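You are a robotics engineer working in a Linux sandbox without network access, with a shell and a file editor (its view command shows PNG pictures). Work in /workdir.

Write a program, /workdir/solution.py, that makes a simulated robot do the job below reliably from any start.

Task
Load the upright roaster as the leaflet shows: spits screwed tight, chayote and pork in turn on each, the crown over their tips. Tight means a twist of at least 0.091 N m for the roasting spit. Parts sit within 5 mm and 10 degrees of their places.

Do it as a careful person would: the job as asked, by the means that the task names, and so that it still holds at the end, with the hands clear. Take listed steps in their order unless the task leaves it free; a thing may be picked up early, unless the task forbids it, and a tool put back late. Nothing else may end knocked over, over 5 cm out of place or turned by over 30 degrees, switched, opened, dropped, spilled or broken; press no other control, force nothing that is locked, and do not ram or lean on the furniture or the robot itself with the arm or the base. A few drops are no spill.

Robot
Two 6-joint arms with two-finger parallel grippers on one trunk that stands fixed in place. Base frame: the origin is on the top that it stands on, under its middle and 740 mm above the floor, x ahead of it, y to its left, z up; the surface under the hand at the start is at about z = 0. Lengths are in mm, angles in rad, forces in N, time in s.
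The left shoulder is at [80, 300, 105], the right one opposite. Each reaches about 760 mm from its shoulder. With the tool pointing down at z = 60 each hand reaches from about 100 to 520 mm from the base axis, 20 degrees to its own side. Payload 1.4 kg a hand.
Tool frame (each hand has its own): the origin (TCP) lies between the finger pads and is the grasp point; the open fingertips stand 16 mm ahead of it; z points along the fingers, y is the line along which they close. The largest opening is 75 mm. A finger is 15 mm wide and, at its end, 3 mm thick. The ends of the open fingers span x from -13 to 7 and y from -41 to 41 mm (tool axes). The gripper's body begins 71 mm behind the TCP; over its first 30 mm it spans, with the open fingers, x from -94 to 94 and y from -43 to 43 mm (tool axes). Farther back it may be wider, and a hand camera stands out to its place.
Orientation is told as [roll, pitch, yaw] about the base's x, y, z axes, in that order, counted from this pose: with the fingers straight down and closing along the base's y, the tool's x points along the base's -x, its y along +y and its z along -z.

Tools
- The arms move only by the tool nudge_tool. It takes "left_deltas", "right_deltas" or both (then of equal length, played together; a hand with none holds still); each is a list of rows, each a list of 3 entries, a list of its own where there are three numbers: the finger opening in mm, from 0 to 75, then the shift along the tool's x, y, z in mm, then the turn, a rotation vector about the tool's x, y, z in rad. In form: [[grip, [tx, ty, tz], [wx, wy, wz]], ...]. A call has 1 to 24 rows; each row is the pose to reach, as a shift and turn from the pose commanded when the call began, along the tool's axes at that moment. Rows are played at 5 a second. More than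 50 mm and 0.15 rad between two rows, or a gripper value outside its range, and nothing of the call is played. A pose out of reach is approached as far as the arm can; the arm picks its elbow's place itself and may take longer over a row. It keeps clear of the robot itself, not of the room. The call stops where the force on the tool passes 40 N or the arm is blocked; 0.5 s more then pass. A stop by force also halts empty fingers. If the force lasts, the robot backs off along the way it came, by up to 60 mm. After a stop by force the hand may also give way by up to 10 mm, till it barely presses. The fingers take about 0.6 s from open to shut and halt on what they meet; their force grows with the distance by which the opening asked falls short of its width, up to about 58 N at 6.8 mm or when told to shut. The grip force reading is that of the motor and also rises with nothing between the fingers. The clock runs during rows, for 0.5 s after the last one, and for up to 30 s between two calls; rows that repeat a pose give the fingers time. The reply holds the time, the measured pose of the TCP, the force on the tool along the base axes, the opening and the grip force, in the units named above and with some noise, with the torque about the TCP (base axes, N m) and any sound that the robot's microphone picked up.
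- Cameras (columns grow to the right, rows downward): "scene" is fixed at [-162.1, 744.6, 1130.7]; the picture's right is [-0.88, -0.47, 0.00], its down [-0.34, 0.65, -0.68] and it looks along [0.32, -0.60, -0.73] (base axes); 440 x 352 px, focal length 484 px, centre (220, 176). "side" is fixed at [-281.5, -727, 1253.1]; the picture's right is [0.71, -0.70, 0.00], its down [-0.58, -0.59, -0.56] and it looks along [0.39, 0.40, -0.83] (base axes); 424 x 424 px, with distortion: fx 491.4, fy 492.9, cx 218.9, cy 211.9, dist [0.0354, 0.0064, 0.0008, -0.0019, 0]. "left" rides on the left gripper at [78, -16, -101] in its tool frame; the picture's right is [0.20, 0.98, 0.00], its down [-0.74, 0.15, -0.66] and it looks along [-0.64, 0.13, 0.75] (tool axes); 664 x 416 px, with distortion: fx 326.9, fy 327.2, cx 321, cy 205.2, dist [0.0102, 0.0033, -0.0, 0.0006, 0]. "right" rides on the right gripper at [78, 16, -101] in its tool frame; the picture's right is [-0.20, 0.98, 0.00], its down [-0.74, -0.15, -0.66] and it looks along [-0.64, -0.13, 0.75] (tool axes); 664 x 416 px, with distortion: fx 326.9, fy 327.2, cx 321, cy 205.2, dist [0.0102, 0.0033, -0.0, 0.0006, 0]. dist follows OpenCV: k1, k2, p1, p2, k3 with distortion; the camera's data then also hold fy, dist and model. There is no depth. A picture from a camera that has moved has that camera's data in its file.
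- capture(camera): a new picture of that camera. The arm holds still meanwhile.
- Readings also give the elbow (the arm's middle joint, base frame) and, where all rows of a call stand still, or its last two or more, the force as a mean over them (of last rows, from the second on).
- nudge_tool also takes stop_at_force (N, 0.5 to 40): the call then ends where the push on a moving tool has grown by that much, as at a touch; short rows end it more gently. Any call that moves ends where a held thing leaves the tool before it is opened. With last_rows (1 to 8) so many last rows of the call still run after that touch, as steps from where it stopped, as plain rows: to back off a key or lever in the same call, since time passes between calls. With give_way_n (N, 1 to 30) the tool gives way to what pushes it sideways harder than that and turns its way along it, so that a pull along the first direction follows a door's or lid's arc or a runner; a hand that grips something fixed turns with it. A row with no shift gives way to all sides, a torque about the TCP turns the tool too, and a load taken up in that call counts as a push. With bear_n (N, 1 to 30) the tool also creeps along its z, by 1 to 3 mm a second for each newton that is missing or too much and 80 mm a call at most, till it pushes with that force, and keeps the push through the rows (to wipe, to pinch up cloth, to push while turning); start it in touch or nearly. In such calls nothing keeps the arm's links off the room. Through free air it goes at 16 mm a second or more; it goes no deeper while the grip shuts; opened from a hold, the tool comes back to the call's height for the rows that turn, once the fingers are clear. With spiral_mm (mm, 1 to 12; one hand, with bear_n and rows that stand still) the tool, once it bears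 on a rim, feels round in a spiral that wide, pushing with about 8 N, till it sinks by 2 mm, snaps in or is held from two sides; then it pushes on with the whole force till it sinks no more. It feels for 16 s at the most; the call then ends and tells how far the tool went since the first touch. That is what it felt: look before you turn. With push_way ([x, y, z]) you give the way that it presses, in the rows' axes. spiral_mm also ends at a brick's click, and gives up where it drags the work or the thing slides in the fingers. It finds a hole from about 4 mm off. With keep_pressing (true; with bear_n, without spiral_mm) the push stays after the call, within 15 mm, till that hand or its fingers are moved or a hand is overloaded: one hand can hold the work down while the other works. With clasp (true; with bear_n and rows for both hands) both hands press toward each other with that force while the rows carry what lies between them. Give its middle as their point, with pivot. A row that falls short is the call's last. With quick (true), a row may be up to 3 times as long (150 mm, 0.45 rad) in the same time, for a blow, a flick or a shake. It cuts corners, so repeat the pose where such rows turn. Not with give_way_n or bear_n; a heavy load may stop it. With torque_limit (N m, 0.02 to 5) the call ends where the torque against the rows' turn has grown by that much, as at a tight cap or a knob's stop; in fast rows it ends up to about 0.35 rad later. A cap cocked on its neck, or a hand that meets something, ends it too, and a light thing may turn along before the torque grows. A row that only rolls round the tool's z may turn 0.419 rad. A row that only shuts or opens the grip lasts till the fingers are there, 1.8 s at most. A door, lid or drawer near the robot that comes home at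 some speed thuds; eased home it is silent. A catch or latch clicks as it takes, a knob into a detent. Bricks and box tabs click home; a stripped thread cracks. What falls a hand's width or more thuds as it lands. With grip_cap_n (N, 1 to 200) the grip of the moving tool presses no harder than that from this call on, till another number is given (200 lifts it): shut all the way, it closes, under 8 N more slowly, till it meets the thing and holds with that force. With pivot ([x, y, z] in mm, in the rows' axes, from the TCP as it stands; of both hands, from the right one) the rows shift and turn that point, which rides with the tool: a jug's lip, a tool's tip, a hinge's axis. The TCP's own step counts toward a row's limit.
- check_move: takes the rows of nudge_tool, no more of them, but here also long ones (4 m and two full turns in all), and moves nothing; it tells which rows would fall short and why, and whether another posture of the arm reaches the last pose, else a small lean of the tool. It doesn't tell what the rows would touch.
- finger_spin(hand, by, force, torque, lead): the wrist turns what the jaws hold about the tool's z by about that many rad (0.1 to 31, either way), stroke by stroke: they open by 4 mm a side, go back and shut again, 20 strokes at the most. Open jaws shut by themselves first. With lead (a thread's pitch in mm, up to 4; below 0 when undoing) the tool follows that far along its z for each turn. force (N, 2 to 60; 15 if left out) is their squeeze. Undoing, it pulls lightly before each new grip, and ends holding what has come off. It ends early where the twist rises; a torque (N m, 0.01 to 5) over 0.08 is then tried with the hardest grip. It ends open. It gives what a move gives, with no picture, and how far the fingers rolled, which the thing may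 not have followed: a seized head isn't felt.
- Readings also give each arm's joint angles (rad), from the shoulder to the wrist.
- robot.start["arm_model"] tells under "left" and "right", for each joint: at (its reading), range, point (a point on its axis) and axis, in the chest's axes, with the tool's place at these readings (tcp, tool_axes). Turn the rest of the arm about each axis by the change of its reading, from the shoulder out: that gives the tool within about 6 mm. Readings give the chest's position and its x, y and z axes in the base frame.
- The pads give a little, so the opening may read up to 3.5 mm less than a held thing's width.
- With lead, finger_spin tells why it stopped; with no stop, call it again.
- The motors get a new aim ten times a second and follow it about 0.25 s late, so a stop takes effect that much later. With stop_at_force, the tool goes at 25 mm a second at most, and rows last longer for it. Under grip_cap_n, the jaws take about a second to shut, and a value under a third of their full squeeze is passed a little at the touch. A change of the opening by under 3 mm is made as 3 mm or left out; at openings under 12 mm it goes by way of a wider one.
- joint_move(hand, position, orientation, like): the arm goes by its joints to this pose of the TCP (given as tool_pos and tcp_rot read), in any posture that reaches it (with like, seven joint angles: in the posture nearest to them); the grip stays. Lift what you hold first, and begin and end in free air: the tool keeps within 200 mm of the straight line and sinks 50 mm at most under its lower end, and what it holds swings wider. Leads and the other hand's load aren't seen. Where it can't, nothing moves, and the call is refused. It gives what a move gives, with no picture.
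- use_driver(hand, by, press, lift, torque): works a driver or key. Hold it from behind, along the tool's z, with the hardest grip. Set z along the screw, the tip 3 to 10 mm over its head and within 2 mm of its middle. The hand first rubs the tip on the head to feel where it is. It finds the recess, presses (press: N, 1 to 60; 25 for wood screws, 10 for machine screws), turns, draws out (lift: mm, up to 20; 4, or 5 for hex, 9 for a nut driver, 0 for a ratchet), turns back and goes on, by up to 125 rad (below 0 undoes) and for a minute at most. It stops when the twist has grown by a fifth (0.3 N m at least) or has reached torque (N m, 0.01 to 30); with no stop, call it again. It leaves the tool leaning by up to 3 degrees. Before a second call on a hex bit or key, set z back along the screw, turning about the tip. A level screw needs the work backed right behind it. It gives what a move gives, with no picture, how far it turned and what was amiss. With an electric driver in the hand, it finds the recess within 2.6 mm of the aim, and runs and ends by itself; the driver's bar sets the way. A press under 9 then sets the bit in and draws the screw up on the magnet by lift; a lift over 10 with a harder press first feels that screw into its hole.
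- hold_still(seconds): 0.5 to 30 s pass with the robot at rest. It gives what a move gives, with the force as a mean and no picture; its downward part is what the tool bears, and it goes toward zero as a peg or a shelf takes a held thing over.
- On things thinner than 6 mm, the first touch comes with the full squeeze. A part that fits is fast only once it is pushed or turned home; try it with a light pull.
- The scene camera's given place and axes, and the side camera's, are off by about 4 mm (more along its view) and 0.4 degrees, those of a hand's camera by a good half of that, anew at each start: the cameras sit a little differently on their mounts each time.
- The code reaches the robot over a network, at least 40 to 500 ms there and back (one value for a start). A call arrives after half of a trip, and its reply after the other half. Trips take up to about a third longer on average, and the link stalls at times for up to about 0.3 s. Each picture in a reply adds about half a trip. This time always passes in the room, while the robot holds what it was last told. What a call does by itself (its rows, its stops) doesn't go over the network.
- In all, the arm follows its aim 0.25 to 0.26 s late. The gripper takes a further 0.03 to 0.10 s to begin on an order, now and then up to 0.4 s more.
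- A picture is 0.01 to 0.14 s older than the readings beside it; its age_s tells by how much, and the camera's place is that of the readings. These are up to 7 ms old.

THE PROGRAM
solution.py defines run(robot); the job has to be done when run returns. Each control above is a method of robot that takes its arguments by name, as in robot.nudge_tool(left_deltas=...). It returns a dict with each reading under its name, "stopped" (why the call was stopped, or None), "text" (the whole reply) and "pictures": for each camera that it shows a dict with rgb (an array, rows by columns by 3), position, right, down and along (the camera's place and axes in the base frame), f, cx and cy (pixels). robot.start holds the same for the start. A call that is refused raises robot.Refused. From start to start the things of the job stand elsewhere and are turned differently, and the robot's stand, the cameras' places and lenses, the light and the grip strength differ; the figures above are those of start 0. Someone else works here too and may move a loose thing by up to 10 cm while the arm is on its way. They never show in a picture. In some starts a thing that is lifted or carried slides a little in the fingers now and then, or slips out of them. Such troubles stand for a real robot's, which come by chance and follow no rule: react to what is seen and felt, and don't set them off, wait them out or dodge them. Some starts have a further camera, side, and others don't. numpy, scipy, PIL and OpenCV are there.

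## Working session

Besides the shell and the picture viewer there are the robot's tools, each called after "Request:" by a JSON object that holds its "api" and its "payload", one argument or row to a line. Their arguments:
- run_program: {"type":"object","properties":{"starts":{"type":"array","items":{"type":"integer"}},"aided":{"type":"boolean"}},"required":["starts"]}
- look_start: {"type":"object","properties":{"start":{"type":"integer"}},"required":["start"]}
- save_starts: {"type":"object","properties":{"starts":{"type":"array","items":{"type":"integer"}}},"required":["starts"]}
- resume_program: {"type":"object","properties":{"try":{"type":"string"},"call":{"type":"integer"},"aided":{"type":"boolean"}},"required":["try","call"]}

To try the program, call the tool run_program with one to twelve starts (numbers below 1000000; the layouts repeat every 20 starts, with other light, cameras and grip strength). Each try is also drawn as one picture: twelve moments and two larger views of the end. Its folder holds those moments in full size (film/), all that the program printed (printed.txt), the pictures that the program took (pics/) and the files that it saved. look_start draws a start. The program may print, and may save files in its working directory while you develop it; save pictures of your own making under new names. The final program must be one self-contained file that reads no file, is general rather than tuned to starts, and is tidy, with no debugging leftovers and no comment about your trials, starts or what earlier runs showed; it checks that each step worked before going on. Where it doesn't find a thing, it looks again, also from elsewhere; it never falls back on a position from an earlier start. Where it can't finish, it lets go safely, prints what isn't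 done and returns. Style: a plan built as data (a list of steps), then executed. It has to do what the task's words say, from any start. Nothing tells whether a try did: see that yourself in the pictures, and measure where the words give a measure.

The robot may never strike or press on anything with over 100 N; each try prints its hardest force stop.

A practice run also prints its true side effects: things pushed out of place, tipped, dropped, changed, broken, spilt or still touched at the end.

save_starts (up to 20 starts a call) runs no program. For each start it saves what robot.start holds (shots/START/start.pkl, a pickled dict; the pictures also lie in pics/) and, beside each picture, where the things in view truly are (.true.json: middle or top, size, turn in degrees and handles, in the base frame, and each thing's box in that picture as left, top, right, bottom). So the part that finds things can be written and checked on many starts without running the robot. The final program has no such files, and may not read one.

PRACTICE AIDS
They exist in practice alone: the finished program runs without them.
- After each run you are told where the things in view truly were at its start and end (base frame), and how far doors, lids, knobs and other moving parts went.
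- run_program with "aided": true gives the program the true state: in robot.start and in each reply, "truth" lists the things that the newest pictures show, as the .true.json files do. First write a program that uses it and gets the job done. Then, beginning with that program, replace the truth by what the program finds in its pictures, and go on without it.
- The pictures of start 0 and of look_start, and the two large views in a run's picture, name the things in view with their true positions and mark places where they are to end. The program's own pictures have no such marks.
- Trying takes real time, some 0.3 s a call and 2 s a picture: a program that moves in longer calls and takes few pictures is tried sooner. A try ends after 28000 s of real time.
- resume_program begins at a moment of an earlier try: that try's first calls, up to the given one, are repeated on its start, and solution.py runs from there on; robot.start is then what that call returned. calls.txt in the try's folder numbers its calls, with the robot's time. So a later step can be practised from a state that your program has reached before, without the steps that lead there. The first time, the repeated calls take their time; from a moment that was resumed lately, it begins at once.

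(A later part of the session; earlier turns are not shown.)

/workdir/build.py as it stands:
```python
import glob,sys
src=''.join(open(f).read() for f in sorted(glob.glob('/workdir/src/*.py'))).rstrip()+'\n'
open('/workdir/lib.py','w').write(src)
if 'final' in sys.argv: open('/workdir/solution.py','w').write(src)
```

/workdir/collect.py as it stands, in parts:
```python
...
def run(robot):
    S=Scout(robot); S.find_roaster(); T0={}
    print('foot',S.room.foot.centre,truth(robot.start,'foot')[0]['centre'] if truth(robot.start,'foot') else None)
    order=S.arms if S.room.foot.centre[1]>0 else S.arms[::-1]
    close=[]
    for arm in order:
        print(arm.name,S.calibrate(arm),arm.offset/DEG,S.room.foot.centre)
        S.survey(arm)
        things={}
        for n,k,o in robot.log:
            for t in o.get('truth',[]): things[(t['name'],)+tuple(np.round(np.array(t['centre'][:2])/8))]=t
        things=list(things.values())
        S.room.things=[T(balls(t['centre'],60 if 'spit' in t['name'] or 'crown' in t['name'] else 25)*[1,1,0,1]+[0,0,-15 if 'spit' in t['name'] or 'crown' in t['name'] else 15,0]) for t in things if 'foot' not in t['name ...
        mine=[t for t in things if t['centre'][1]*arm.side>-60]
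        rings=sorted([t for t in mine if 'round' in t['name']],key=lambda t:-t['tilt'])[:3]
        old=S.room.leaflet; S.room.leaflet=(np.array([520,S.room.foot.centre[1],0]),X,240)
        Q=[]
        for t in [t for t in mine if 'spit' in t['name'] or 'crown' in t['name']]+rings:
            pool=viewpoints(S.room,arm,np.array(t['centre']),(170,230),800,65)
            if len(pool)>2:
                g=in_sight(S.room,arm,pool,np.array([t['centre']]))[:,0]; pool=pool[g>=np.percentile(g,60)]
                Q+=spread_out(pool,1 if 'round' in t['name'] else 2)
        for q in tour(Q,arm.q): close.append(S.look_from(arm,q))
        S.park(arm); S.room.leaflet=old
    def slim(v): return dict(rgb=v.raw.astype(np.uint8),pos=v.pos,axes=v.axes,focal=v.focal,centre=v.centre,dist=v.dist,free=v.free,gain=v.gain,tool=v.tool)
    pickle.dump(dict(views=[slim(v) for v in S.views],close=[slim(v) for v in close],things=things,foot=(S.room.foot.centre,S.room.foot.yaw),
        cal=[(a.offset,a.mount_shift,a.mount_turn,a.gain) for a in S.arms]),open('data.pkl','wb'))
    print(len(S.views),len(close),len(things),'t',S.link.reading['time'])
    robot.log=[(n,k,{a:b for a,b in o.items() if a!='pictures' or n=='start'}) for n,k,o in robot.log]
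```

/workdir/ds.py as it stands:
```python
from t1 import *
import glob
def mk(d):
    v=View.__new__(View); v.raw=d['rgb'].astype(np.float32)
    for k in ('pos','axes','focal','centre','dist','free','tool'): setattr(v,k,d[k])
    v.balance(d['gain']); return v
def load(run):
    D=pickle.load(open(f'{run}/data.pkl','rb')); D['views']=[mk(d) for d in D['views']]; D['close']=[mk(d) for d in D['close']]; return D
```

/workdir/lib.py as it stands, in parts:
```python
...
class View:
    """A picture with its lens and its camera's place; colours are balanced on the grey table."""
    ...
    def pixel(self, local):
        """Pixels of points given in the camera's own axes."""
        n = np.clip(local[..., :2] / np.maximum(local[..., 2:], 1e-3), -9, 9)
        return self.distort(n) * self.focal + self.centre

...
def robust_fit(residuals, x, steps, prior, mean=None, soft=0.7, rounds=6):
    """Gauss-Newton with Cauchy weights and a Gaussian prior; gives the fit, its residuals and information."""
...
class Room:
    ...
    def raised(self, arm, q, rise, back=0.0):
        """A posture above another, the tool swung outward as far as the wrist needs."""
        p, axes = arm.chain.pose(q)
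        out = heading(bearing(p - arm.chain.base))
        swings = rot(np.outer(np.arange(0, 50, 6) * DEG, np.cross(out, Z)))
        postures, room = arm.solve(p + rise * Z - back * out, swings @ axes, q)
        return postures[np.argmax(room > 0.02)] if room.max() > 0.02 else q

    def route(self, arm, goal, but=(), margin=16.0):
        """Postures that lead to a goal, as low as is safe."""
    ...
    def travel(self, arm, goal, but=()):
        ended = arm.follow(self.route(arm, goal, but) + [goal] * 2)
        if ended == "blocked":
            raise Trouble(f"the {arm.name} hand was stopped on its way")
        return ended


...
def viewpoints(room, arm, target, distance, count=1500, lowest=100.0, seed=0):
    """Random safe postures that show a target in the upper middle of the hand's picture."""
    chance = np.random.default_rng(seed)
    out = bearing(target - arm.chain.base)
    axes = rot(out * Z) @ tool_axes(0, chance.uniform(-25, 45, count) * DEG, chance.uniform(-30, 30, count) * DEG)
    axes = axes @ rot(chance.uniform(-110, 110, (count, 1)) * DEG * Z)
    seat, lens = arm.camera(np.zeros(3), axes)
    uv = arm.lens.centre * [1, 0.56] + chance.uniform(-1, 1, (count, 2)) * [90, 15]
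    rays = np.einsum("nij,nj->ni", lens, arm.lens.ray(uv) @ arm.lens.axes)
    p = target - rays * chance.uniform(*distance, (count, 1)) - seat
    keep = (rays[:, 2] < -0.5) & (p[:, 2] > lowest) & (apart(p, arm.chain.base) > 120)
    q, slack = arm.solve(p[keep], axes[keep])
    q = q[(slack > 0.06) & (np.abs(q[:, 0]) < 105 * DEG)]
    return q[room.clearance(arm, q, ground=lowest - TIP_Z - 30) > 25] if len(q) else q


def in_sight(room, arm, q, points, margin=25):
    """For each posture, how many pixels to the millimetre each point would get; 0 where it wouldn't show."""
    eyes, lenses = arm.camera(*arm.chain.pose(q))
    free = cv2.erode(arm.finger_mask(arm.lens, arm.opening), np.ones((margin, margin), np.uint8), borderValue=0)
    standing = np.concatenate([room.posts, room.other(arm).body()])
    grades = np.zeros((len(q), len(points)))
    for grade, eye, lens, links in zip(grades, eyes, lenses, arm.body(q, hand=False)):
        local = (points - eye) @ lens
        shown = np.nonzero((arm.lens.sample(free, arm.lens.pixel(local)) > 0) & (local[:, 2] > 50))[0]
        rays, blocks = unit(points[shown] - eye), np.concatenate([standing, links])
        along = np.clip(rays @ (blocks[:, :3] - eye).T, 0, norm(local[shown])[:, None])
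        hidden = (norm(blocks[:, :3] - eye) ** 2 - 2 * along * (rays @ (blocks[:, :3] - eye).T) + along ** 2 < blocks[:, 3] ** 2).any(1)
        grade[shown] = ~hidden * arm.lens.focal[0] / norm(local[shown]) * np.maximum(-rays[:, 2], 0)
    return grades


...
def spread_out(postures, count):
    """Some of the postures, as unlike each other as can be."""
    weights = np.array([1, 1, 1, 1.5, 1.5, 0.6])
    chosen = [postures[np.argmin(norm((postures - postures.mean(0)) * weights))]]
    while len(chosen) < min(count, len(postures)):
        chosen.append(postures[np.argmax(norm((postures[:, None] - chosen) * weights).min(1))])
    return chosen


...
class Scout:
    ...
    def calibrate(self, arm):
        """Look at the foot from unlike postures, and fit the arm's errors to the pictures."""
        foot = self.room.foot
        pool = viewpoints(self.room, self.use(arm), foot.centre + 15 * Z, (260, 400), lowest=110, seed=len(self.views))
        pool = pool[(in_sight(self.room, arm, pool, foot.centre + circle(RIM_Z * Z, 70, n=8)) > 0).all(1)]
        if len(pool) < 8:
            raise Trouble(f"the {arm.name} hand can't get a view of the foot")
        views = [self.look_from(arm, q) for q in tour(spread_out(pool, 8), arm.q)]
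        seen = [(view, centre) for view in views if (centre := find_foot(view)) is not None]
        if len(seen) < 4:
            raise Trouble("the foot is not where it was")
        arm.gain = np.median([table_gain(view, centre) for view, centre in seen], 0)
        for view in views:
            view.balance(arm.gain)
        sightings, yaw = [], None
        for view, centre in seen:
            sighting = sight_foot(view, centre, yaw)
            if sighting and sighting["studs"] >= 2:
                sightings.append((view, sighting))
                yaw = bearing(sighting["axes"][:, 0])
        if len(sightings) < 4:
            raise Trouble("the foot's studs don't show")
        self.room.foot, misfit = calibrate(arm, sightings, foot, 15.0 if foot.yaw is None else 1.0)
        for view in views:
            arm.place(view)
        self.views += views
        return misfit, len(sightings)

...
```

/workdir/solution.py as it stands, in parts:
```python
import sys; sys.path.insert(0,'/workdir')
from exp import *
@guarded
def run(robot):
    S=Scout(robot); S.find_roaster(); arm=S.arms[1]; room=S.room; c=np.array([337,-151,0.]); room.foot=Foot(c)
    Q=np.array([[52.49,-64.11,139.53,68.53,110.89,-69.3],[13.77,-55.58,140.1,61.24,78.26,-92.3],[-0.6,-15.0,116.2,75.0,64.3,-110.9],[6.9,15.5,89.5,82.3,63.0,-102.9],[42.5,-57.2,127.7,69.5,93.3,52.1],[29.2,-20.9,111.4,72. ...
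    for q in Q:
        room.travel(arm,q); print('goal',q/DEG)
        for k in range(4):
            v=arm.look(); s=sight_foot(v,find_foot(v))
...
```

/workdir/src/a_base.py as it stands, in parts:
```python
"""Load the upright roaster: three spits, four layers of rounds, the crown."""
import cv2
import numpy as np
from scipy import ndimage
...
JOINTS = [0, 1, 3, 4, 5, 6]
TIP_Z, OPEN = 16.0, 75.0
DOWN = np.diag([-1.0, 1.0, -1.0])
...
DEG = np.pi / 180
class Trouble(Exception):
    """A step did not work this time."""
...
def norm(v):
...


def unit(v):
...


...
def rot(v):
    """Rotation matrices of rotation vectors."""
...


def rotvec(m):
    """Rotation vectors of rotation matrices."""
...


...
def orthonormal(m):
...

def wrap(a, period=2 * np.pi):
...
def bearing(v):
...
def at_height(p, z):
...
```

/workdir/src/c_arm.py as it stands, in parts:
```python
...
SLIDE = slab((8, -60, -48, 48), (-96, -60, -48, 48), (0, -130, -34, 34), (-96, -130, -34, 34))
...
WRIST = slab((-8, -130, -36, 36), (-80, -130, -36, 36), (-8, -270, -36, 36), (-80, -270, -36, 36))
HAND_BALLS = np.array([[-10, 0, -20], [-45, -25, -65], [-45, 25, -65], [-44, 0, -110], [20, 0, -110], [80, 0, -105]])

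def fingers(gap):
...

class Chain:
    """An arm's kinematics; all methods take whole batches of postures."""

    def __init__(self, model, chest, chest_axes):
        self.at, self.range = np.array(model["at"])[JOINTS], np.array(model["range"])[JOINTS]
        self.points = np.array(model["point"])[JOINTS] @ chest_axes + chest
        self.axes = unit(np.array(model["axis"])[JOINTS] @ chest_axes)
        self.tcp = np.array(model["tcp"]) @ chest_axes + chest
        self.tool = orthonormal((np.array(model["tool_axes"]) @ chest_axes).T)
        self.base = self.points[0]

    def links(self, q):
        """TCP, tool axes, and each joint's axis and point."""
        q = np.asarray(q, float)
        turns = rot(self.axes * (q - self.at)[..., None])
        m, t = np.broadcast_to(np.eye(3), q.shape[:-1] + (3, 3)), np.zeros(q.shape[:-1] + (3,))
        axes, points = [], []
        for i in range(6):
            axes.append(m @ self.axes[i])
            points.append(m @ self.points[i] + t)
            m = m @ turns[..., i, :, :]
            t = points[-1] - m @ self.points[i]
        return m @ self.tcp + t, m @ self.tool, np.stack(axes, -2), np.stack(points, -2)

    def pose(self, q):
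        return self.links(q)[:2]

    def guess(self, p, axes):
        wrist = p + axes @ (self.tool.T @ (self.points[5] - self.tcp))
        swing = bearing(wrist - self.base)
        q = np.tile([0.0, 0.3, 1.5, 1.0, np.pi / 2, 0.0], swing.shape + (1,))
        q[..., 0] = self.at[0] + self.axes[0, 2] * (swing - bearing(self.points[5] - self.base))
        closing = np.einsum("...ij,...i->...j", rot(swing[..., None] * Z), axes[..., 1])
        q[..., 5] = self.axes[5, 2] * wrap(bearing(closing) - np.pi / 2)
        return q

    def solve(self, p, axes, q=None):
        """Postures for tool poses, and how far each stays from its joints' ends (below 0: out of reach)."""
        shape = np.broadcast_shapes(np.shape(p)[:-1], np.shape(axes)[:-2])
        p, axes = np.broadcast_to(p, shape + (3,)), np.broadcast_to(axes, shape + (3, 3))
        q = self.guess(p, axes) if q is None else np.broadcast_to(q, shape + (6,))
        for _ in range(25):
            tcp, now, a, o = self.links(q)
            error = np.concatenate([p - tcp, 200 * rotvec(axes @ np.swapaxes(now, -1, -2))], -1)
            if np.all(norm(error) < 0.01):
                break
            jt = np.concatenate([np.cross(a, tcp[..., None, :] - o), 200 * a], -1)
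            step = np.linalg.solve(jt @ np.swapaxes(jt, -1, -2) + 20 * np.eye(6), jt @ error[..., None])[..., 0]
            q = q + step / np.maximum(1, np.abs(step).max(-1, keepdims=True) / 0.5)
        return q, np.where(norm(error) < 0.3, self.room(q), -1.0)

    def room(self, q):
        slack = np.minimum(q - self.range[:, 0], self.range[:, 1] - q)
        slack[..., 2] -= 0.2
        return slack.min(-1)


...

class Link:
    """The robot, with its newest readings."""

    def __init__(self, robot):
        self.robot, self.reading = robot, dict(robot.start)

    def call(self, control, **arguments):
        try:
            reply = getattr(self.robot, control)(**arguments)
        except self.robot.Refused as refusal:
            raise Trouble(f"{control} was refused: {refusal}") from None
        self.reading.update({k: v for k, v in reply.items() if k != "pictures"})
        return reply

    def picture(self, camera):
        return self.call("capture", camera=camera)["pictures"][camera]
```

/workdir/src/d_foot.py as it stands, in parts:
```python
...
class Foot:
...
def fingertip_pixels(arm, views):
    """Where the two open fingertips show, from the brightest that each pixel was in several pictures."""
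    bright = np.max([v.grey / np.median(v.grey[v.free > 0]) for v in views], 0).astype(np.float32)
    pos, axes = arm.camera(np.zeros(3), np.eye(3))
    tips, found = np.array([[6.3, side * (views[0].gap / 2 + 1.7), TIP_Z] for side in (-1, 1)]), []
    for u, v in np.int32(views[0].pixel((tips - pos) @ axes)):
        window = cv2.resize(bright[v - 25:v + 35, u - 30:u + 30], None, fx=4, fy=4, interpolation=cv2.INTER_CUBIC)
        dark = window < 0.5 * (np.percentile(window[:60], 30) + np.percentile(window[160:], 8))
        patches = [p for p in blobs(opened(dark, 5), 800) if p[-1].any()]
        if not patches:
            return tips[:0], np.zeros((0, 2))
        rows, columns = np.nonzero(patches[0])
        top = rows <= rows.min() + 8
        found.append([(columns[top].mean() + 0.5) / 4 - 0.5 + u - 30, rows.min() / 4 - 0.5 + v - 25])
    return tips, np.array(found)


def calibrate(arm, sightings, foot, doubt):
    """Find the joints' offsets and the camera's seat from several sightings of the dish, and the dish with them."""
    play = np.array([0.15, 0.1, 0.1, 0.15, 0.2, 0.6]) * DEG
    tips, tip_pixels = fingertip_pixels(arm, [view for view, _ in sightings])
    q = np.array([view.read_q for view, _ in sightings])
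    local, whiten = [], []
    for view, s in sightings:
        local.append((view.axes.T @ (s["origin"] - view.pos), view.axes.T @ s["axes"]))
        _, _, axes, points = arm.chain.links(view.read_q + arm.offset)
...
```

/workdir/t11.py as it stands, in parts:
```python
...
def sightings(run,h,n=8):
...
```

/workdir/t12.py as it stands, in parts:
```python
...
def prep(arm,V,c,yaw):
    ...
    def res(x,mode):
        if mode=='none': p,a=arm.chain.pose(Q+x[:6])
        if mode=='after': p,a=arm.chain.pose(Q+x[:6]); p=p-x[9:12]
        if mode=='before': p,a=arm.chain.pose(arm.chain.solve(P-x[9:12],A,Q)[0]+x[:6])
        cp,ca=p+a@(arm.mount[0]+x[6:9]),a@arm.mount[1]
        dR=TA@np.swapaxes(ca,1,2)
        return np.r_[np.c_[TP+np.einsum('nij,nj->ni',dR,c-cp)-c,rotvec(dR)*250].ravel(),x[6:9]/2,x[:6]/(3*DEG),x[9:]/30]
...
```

```bash
cd /workdir
python3 - <<'E'
p='/workdir/src/c_arm.py'; s=open(p).read()
a=s.index('class Chain:'); b=s.index('class Link:')
new='''class Chain:
    """An arm's kinematics; all methods take whole batches of postures."""

    def __init__(self, model, chest, chest_axes):
        self.at, self.range = np.array(model["at"])[JOINTS], np.array(model["range"])[JOINTS]
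        self.points = np.array(model["point"])[JOINTS] @ chest_axes + chest
        self.axes = unit(np.array(model["axis"])[JOINTS] @ chest_axes)
        self.tcp = np.array(model["tcp"]) @ chest_axes + chest
        self.tool = orthonormal((np.array(model["tool_axes"]) @ chest_axes).T)
        self.base = self.points[0]

    def bent(self, offsets, tilt, shift, about):
        """This chain with its joints' zeros off and its base tilted, so placed that at one posture its TCP is off by a shift."""
        chain, turn = copy.copy(self), rot([*tilt, 0])
        chain.at, chain.axes, chain.tool = self.at - offsets, self.axes @ turn.T, turn @ self.tool
        move = self.pose(about)[0] + shift - turn @ self.pose(about + offsets)[0]
        chain.points, chain.tcp = self.points @ turn.T + move, turn @ self.tcp + move
        return chain

    def links(self, q):
        """TCP, tool axes, and each joint's axis and point."""
        q = np.asarray(q, float)
        turns = rot(self.axes * (q - self.at)[..., None])
        m, t = np.broadcast_to(np.eye(3), q.shape[:-1] + (3, 3)), np.zeros(q.shape[:-1] + (3,))
        axes, points = [], []
        for i in range(6):
            axes.append(m @ self.axes[i])
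            points.append(m @ self.points[i] + t)
            m = m @ turns[..., i, :, :]
            t = points[-1] - m @ self.points[i]
        return m @ self.tcp + t, m @ self.tool, np.stack(axes, -2), np.stack(points, -2)

    def pose(self, q):
        return self.links(q)[:2]

    def guess(self, p, axes):
        wrist = p + axes @ (self.tool.T @ (self.points[5] - self.tcp))
        swing = bearing(wrist - self.base)
        q = np.tile([0.0, 0.3, 1.5, 1.0, np.pi / 2, 0.0], swing.shape + (1,))
        q[..., 0] = self.at[0] + np.sign(self.axes[0, 2]) * (swing - bearing(self.points[5] - self.base))
        closing = np.einsum("...ij,...i->...j", rot(swing[..., None] * Z), axes[..., 1])
        q[..., 5] = np.sign(self.axes[5, 2]) * wrap(bearing(closing) - np.pi / 2)
        return q

    def solve(self, p, axes, q=None):
        """Postures for tool poses, and the slack of each: about how many radians it stays within what the arm does well."""
        shape = np.broadcast_shapes(np.shape(p)[:-1], np.shape(axes)[:-2])
        p, axes = np.broadcast_to(p, shape + (3,)).reshape(-1, 3), np.broadcast_to(axes, shape + (3, 3)).reshape(-1, 3, 3)
        q = self.guess(p, axes) if q is None else np.array(np.broadcast_to(q, shape + (6,))).reshape(-1, 6)
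        busy = np.arange(len(q))
        for _ in range(20):
            tcp, now, a, o = self.links(q[busy])
            error = np.concatenate([p[busy] - tcp, 200 * rotvec(axes[busy] @ np.swapaxes(now, 1, 2))], 1)
            jt = np.concatenate([np.cross(a, tcp[:, None] - o), 200 * a], 2)
            step = np.linalg.solve(jt @ np.swapaxes(jt, 1, 2) + 20 * np.eye(6), jt @ error[..., None])[..., 0]
            q[busy] += step / np.maximum(1, np.abs(step).max(1, keepdims=True) / 0.5)
            busy = busy[norm(error) > 0.1]
            if not len(busy):
                break
        _, _, a, o = self.links(q)
        ends = np.minimum(q - self.range[:, 0], self.range[:, 1] - q) - [0, 0, 0.2, 0, 0, 0]
        slack = np.minimum(ends.min(1), (np.sum(np.cross(a[:, 1], Z) * (o[:, 4] - self.base), 1) - LEAST_REACH) / 400)
        slack[busy] = -1.0
        return q.reshape(shape + (6,)), slack.reshape(shape)


class Arm:
    """One arm. Postures are joint readings; the chain turns them into true poses, the nominal chain into read ones."""

    LAG = np.array([0.06, 0.1, 0.1, 0.3, 0.35, 0.35]) * DEG

    def __init__(self, link, name):
        self.link, self.name = link, name
        self.side = 1 if name == "left" else -1
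        start = link.reading
        self.chain = self.nominal = Chain(start["arm_model"][name], np.array(start["chest position"]), np.array(start["chest axes"]))
        self.lens = View(start["pictures"][name])
        self.seat = self.nominal_seat = self.chain.tool.T @ (self.lens.pos - self.chain.tcp), self.chain.tool.T @ self.lens.axes
        self.gain, self.aim, self.sag = None, self.q, np.zeros(6)
        self.opening, self.load = OPEN, np.zeros((0, 4))

    def read(self, key):
        return np.array(self.link.reading[f"{self.name}_{key}"], float)

    @property
    def q(self):
        roll, pitch, yaw = self.read("tcp_rot")
        axes = rot(yaw * Z) @ rot(pitch * Y) @ rot(roll * X) @ DOWN
        return self.nominal.solve(self.read("tool_pos"), axes, self.read("joint angles")[JOINTS])[0]

    @property
    def gap(self):
        return float(self.read("finger_gap"))

    def pose(self):
        return self.chain.pose(self.q)

    def posture(self, p, axes):
        q, slack = self.chain.solve(p, axes, self.q)
        if np.min(slack) < -0.005:
            raise Trouble(f"the {self.name} hand doesn't reach there")
        return q

    def body(self, q=None, hand=True):
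        """Balls round the arm's links."""
        p, axes, _, joints = self.chain.links(self.q if q is None else q)
        t = np.linspace(0, 1, 7)[:, None]
        links = [joints[..., i, None, :] * (1 - t) + joints[..., i + 1, None, :] * t for i in (1, 2)]
        if hand:
            links += [joints[..., 4:, :], p[..., None, :] + HAND_BALLS @ np.swapaxes(axes, -1, -2)]
        centres = np.concatenate(links, -2)
        return np.concatenate([centres, np.full(centres.shape[:-1] + (1,), 46.0)], -1)

    def camera(self, p, axes):
        """The hand camera's place and axes for a tool pose."""
        return p + axes @ self.seat[0], axes @ self.seat[1]

    def place(self, view):
        """Put a picture of this hand where the calibration says that it was taken."""
        view.tool = self.chain.pose(view.q)
        view.pos, view.axes = self.camera(*view.tool)

    def look(self):
        view = View(self.link.picture(self.name), self.gain)
        axes = view.axes @ self.nominal_seat[1].T
        view.q = self.nominal.solve(view.pos - axes @ self.nominal_seat[0], axes, self.q)[0]
        view.gap = self.gap
        view.free = self.finger_mask(view.gap)
        self.place(view)
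        return view

    def finger_mask(self, gap):
        """1 where the camera sees past its own gripper."""
        free = np.ones(self.lens.grey.shape, np.uint8)
        for part in fingers(gap) + [SLIDE]:
            cv2.fillConvexPoly(free, cv2.convexHull(np.int32(np.round(self.lens.pixel((part - self.seat[0]) @ self.seat[1])))), 0)
        return cv2.erode(free, np.ones((7, 7), np.uint8))

    def play(self, postures, **options):
        """Send postures as rows. Gives what ended the move early: None, "touch", "lost" or "blocked"."""
        lo, hi = self.chain.range.T
        postures = np.clip(postures, lo + 0.003, hi - 0.003)
        for first in range(0, len(postures), 24):
            part = postures[first:first + 24]
            (p0, axes0), (p, axes) = self.nominal.pose(self.aim), self.nominal.pose(part)
            rows = [[float(self.opening), a.tolist(), b.tolist()] for a, b in zip((p - p0) @ axes0, rotvec(axes0.T @ axes))]
            reply = self.link.call("nudge_tool", **{self.name + "_deltas": rows}, **options)
            why = str(reply["stopped"] or "")
            if why or "out of reach" in reply["text"]:
                self.rest()
                return "lost" if "left the tool" in why else "touch" if "as was asked" in why else "blocked"
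            self.aim = part[-1]
        return None

    def follow(self, postures, step=35.0, **options):
        """Play postures, filled in so that no row is too long."""
        rows = [self.aim]
        for q in postures:
            (p0, p1), (a0, a1) = self.chain.pose(np.array([rows[-1], q]))
            n = max(norm(p1 - p0) / step, norm(rotvec(a0.T @ a1)) / 0.12, np.abs(q - rows[-1]).max() / 0.12, 1)
            while True:
                line = np.linspace(rows[-1], q, int(np.ceil(n)) + 1)
                p, axes = self.chain.pose(line)
                if norm(np.diff(p, axis=0)).max() < 48 and norm(rotvec(np.swapaxes(axes[:-1], 1, 2) @ axes[1:])).max() < 0.145:
                    break
                n += 1
            rows.extend(line[1:])
        return self.play(rows[1:], **options)

    def trace(self, p, axes, rest=1, **options):
        """Lead the tool through close poses, each joint's aim ahead by what its friction holds back."""
        path = self.posture(p, axes)
        path = path + self.sag + self.LAG * np.tanh(np.diff(path, axis=0, prepend=self.q[None]) / (0.03 * DEG))
        return self.follow(list(path) + [path[-1]] * rest, step=45.0, **options)

    def line(self, p, axes=None, step=8.0, **options):
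        p0, axes0 = self.pose()
        turn = np.zeros(3) if axes is None else rotvec(axes0.T @ axes)
        n = int(np.ceil(max(norm(p - p0) / step, norm(turn) / 0.08, 1)))
        t = np.arange(1, n + 1)[:, None] / n
        return self.trace(p0 + t * (p - p0), axes0 @ rot(t * turn), **options)

    def settle(self, p, axes, point=np.zeros(3), within=1.0):
        """In free air, creep onto a pose till a point of the tool is close to where it should be."""
        for creep in range(5):
            now, now_axes = self.pose()
            if norm(now + now_axes @ point - p - axes @ point) < within + 0.15 * creep:
                break
            if creep:
                self.sag = np.clip(self.sag + 0.6 * (self.posture(p, axes) - self.q), -1.5 * DEG, 1.5 * DEG)
            if ended := self.line(p, axes, step=4.0, rest=2):
                return ended
        return None

    def rest(self):
        """Make the pose that the hand has reached its command."""
        aim = self.q
        self.link.call("joint_move", hand=self.name, position=self.read("tool_pos").tolist(),
                       orientation=self.read("tcp_rot").tolist(), like=self.read("joint angles").tolist())
        self.aim = aim

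    def grip(self, opening, newtons=200):
        """Open or shut the fingers where they stand; gives the gap."""
        self.opening = opening
        self.play([self.aim] * (2 if opening > self.gap else 6), grip_cap_n=newtons)
        return self.gap


'''
s=s[:a]+new+s[b:]
s=s.replace("HAND_BALLS =","LEAST_REACH = 150.0\nHAND_BALLS =")
open(p,'w').write(s)

p='/workdir/src/a_base.py'; s=open(p).read()
s=s.replace("import cv2\n","import copy\n\nimport cv2\n"); open(p,'w').write(s)

p='/workdir/src/d_foot.py'; s=open(p).read()
a=s.index('def calibrate(')
s=s[:a]+'''def calibrate(arm, sightings, foot):
    """Fit the arm's errors and its camera's seat to several sightings of the dish. Gives the dish and the misfit.

    The first arm tells where the dish is; the second is placed so that it agrees.
    """
    play = np.array([0.1, 0.08, 0.08, 0.12, 0.15, 0.4]) * DEG
    tips, tip_pixels = fingertip_pixels(arm, [view for view, _ in sightings])
    q = np.array([view.q for view, _ in sightings])
    home = arm.nominal.solve(at_height(arm.nominal.base, 130) + 340 * X, DOWN)[0]
    local, whiten = [], []
    for view, s in sightings:
        local.append((view.axes.T @ (s["origin"] - view.pos), view.axes.T @ s["axes"]))
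        _, _, axes, points = arm.chain.links(view.q)
        jac = np.concatenate([axes, np.cross(axes, s["origin"] - points)], 1).T * play
        spread = np.linalg.inv(s["information"] + np.diag([1, 1, 1e-3, 1e-4, 1e-4, 1e-4])) * 0.7 ** 2
        whiten.append(np.linalg.inv(np.linalg.cholesky(spread + jac @ jac.T + np.diag([1e-6] * 3 + [0.1] * 3))))
    origins, frames = (np.array(a) for a in zip(*local))
    first = foot.yaw is None
    yaw = bearing(sightings[0][1]["axes"][:, 0])
    yaw = yaw if first else yaw + wrap(foot.yaw - yaw, 120 * DEG)
    sigma = np.concatenate([np.array([1.5, 1, 1, 3, 2, 3, 1, 1]) * DEG, [2.5, 2.5, 3] if first else [15, 15, 3],
                            [2.0] * 3, [0.2 * DEG] * 3, [50, 50, 1] if first else [0.05, 0.05, 1e-4]])
    mean = np.concatenate([np.zeros(17), foot.centre[:2], [yaw]])

    def residuals(x):
        arm.chain = arm.nominal.bent(x[:6], x[6:8], x[8:11], home)
        arm.seat = arm.nominal_seat[0] + x[11:14], arm.nominal_seat[1] @ rot(x[14:17])
        pos, axes = arm.camera(*arm.chain.pose(q))
        turns = rotvec(axes @ frames @ rot(-x[19] * Z))
        errors = np.concatenate([turns, pos + np.einsum("nij,nj->ni", axes, origins) - at_height(x[17:19], 0)], 1)
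        seat = (arm.lens.pixel((tips - arm.seat[0]) @ arm.seat[1]) - tip_pixels).ravel() / 0.5
        return np.concatenate([np.einsum("nij,nj->ni", whiten, errors).ravel(), seat])

    x = mean
    for soft in (100.0, 10.0, 2.5):
        x, r, _ = robust_fit(residuals, x, np.minimum(sigma / 300, 0.01), sigma, mean, soft=soft)
    return Foot(x[17:19], x[19]) if first else foot, float(np.sqrt(np.mean(np.minimum(r ** 2, 25))))


'''
s=s.replace("    pos, axes = arm.camera(np.zeros(3), np.eye(3))\n    tips, found","    pos, axes = arm.seat\n    tips, found")
open(p,'w').write(s)

for f in ('e_room','f_cal','g_job'):
    p=f'/workdir/src/{f}.py'; s=open(p).read()
    s=s.replace('arm.solve(','arm.chain.solve(').replace('arm.finger_mask(arm.lens, arm.opening)','arm.finger_mask(arm.opening)')
    s=s.replace("calibrate(arm, sightings, foot, 15.0 if foot.yaw is None else 1.0)","calibrate(arm, sightings, foot)")
    s=s.replace("weights = np.array([1, 1, 1, 1.5, 1.5, 0.6])","weights = np.array([2, 1, 1, 1.5, 1.5, 0.6])")
    s=s.replace("(260, 400), lowest=110, seed","(230, 440), lowest=100, seed").replace("spread_out(pool, 8)","spread_out(pool, 10)").replace("len(pool) < 8","len(pool) < 10")
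    s=s.replace("(slack > 0.06)","(slack > 0.05)")
    s=s.replace("        ended = arm.follow(self.route(arm, goal, but) + [goal] * 2)\n","        arm.sag = np.zeros(6)\n        ended = arm.follow(self.route(arm, goal, but) + [goal] * 2)\n")
    if not s.endswith('\n\n\n'): s=s.rstrip()+'\n\n\n'
    open(p,'w').write(s)
p='/workdir/collect.py'; s=open(p).read()
s=s.replace("arm.offset/DEG,","(arm.nominal.at-arm.chain.at)/DEG,").replace("cal=[(a.offset,a.mount_shift,a.mount_turn,a.gain) for a in S.arms]","cal=[(a.chain,a.seat,0,a.gain) for a in S.arms]").replace("tool=v.tool)","tool=v.tool,q=v.q)")
open(p,'w').write(s)
E
python3 build.py; cp collect.py solution.py
```

```text
(no output)
```

Request:
{"api": "run_program", "payload": {
  "starts": [20,35],
  "aided": true
}}

```text
start 20: the program ran to its end; ended at 184 s after 116 calls; force stops 0; side effects: none; picture: runs/024_start20/film.png
truly, at the start (base frame, mm): roaster foot middle [337.0, -151.0, 11.0], turned -86.0 degrees; chayote round middle [229.0, 289.0, 16.0], turned 97.0 degrees; pork round middle [230.0, -384.0, 19.0], turned -176.0 degrees; chayote round middle [292.0, 259.0, 19.0], turned -178.0 degrees; pork round middle [348.0, -377.0, 19.0], turned -114.0 degrees; chayote round middle [185.0, 215.0, 15.0], turned 36.0 degrees; pork round middle [296.0, -528.0, 19.0], turned 178.0 degrees; chayote round middle [289.0, 1.0, 19.0], turned -79.0 degrees; pork round middle [324.0, -440.0, 19.0], turned -90.0 degrees; chayote round middle [214.0, -7.0, 16.0], turned -135.0 degrees; pork round middle [174.0, -543.0, 9.0], turned 22.0 degrees; chayote round middle [150.0, 80.0, 9.0], turned 163.0 degrees; pork round middle [355.0, -530.0, 19.0], turned 178.0 degrees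; roaster crown middle [474.0, -480.0, 25.0], turned -126.0 degrees; roasting spit middle [357.0, 283.0, 14.0], turned -21.0 degrees; roasting spit middle [495.0, 244.0, 19.0], turned 88.0 degrees
truly, at the end (base frame, mm): roaster foot middle [337.0, -151.0, 11.0], turned -86.0 degrees; chayote round middle [229.0, 289.0, 16.0], turned 97.0 degrees; pork round middle [230.0, -384.0, 19.0], turned -176.0 degrees; chayote round middle [292.0, 259.0, 19.0], turned -178.0 degrees; pork round middle [348.0, -377.0, 19.0], turned -114.0 degrees; chayote round middle [185.0, 215.0, 15.0], turned 36.0 degrees; pork round middle [296.0, -528.0, 19.0], turned 178.0 degrees; chayote round middle [289.0, 1.0, 19.0], turned -79.0 degrees; pork round middle [324.0, -440.0, 19.0], turned -90.0 degrees; chayote round middle [214.0, -7.0, 16.0], turned -135.0 degrees; pork round middle [174.0, -543.0, 9.0], turned 22.0 degrees; chayote round middle [150.0, 80.0, 9.0], turned 163.0 degrees; pork round middle [355.0, -530.0, 19.0], turned 178.0 degrees; roaster crown middle [474.0, -480.0, 25.0], turned -126.0 degrees; roasting spit middle [357.0, 283.0, 14.0], turned -21.0 degrees; roasting spit middle [495.0, 244.0, 19.0], turned 88.0 degrees
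foot [ 331.05 -163.25    0.  ] [337.0, -151.0, 11.0]
right (0.48219527468489987, 10) [-0.1   0.18 -0.7  -5.28  0.39 -1.34] [ 338.52 -151.67    0.  ]
left (0.5522308214371493, 10) [-0.31  0.4   0.38  1.46 -2.06 -4.29] [ 338.52 -151.67    0.  ]
42 12 16 t 184.2

start 35: the program ran to its end; ended at 202 s after 114 calls; force stops 0; side effects: none; picture: runs/024_start35/film.png
truly, at the start (base frame, mm): roaster foot middle [398.0, -258.0, 11.0], turned -87.0 degrees; chayote round middle [276.0, 159.0, 19.0], turned 103.0 degrees; pork round middle [238.0, -396.0, 19.0], turned -173.0 degrees; chayote round middle [179.0, -17.0, 14.0], turned -113.0 degrees; pork round middle [324.0, -460.0, 19.0], turned -90.0 degrees; chayote round middle [268.0, 94.0, 19.0], turned -4.0 degrees; pork round middle [168.0, -448.0, 9.0], turned 86.0 degrees; chayote round middle [271.0, -70.0, 19.0], turned -65.0 degrees; pork round middle [324.0, -540.0, 19.0], turned -90.0 degrees; chayote round middle [149.0, -84.0, 9.0], turned -9.0 degrees; pork round middle [161.0, -625.0, 9.0], turned 168.0 degrees; chayote round middle [219.0, 147.0, 19.0], turned 0.0 degrees; pork round middle [364.0, -652.0, 19.0], turned 63.0 degrees; roaster crown middle [496.0, -552.0, 25.0], turned -170.0 degrees; roasting spit middle [404.0, 173.0, 14.0], turned -50.0 degrees; roasting spit middle [339.0, 35.0, 20.0], turned 109.0 degrees
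truly, at the end (base frame, mm): roaster foot middle [398.0, -258.0, 11.0], turned -87.0 degrees; chayote round middle [276.0, 159.0, 19.0], turned 103.0 degrees; pork round middle [238.0, -396.0, 19.0], turned -173.0 degrees; chayote round middle [179.0, -17.0, 14.0], turned -113.0 degrees; pork round middle [324.0, -460.0, 19.0], turned -90.0 degrees; chayote round middle [268.0, 94.0, 19.0], turned -4.0 degrees; pork round middle [168.0, -448.0, 9.0], turned 86.0 degrees; chayote round middle [271.0, -70.0, 19.0], turned -65.0 degrees; pork round middle [324.0, -540.0, 19.0], turned -90.0 degrees; chayote round middle [149.0, -84.0, 9.0], turned -9.0 degrees; pork round middle [161.0, -625.0, 9.0], turned 168.0 degrees; chayote round middle [219.0, 147.0, 19.0], turned 0.0 degrees; pork round middle [364.0, -652.0, 19.0], turned 63.0 degrees; roaster crown middle [496.0, -552.0, 25.0], turned -170.0 degrees; roasting spit middle [404.0, 173.0, 14.0], turned -50.0 degrees; roasting spit middle [339.0, 35.0, 20.0], turned 109.0 degrees
foot [ 405.96 -262.62    0.  ] [398.0, -258.0, 11.0]
right (0.5324291019121432, 10) [ 0.03  0.25  0.33 -0.35  0.61 -3.36] [ 400.88 -256.93    0.  ]
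left (0.6495213959415397, 9) [-0.18  0.57 -0.    4.54 -1.33 -1.37] [ 400.88 -256.93    0.  ]
39 14 16 t 202.1
```

```bash
cd /workdir; cat > t15.py <<'E'
from ds import *
D=load(sys.argv[1]); V=D[sys.argv[2]][int(sys.argv[3]):int(sys.argv[4])]; ims=[]
for v in V:
    im=np.clip(v.rgb[...,::-1],0,255).astype(np.uint8).copy(); im[v.free==0]//=2
    ims.append(cv2.resize(im,None,fx=.72,fy=.72,interpolation=cv2.INTER_AREA))
while len(ims)%4: ims.append(ims[0]*0)
cv2.imwrite('v/a.png',np.vstack([np.hstack(ims[i:i+4]) for i in range(0,len(ims),4)]))
E
python3 t15.py runs/024_start20 views 30 42; cp v/a.png v/b.png; python3 t15.py runs/024_start35 close 0 12
```

```text
(no output)
```

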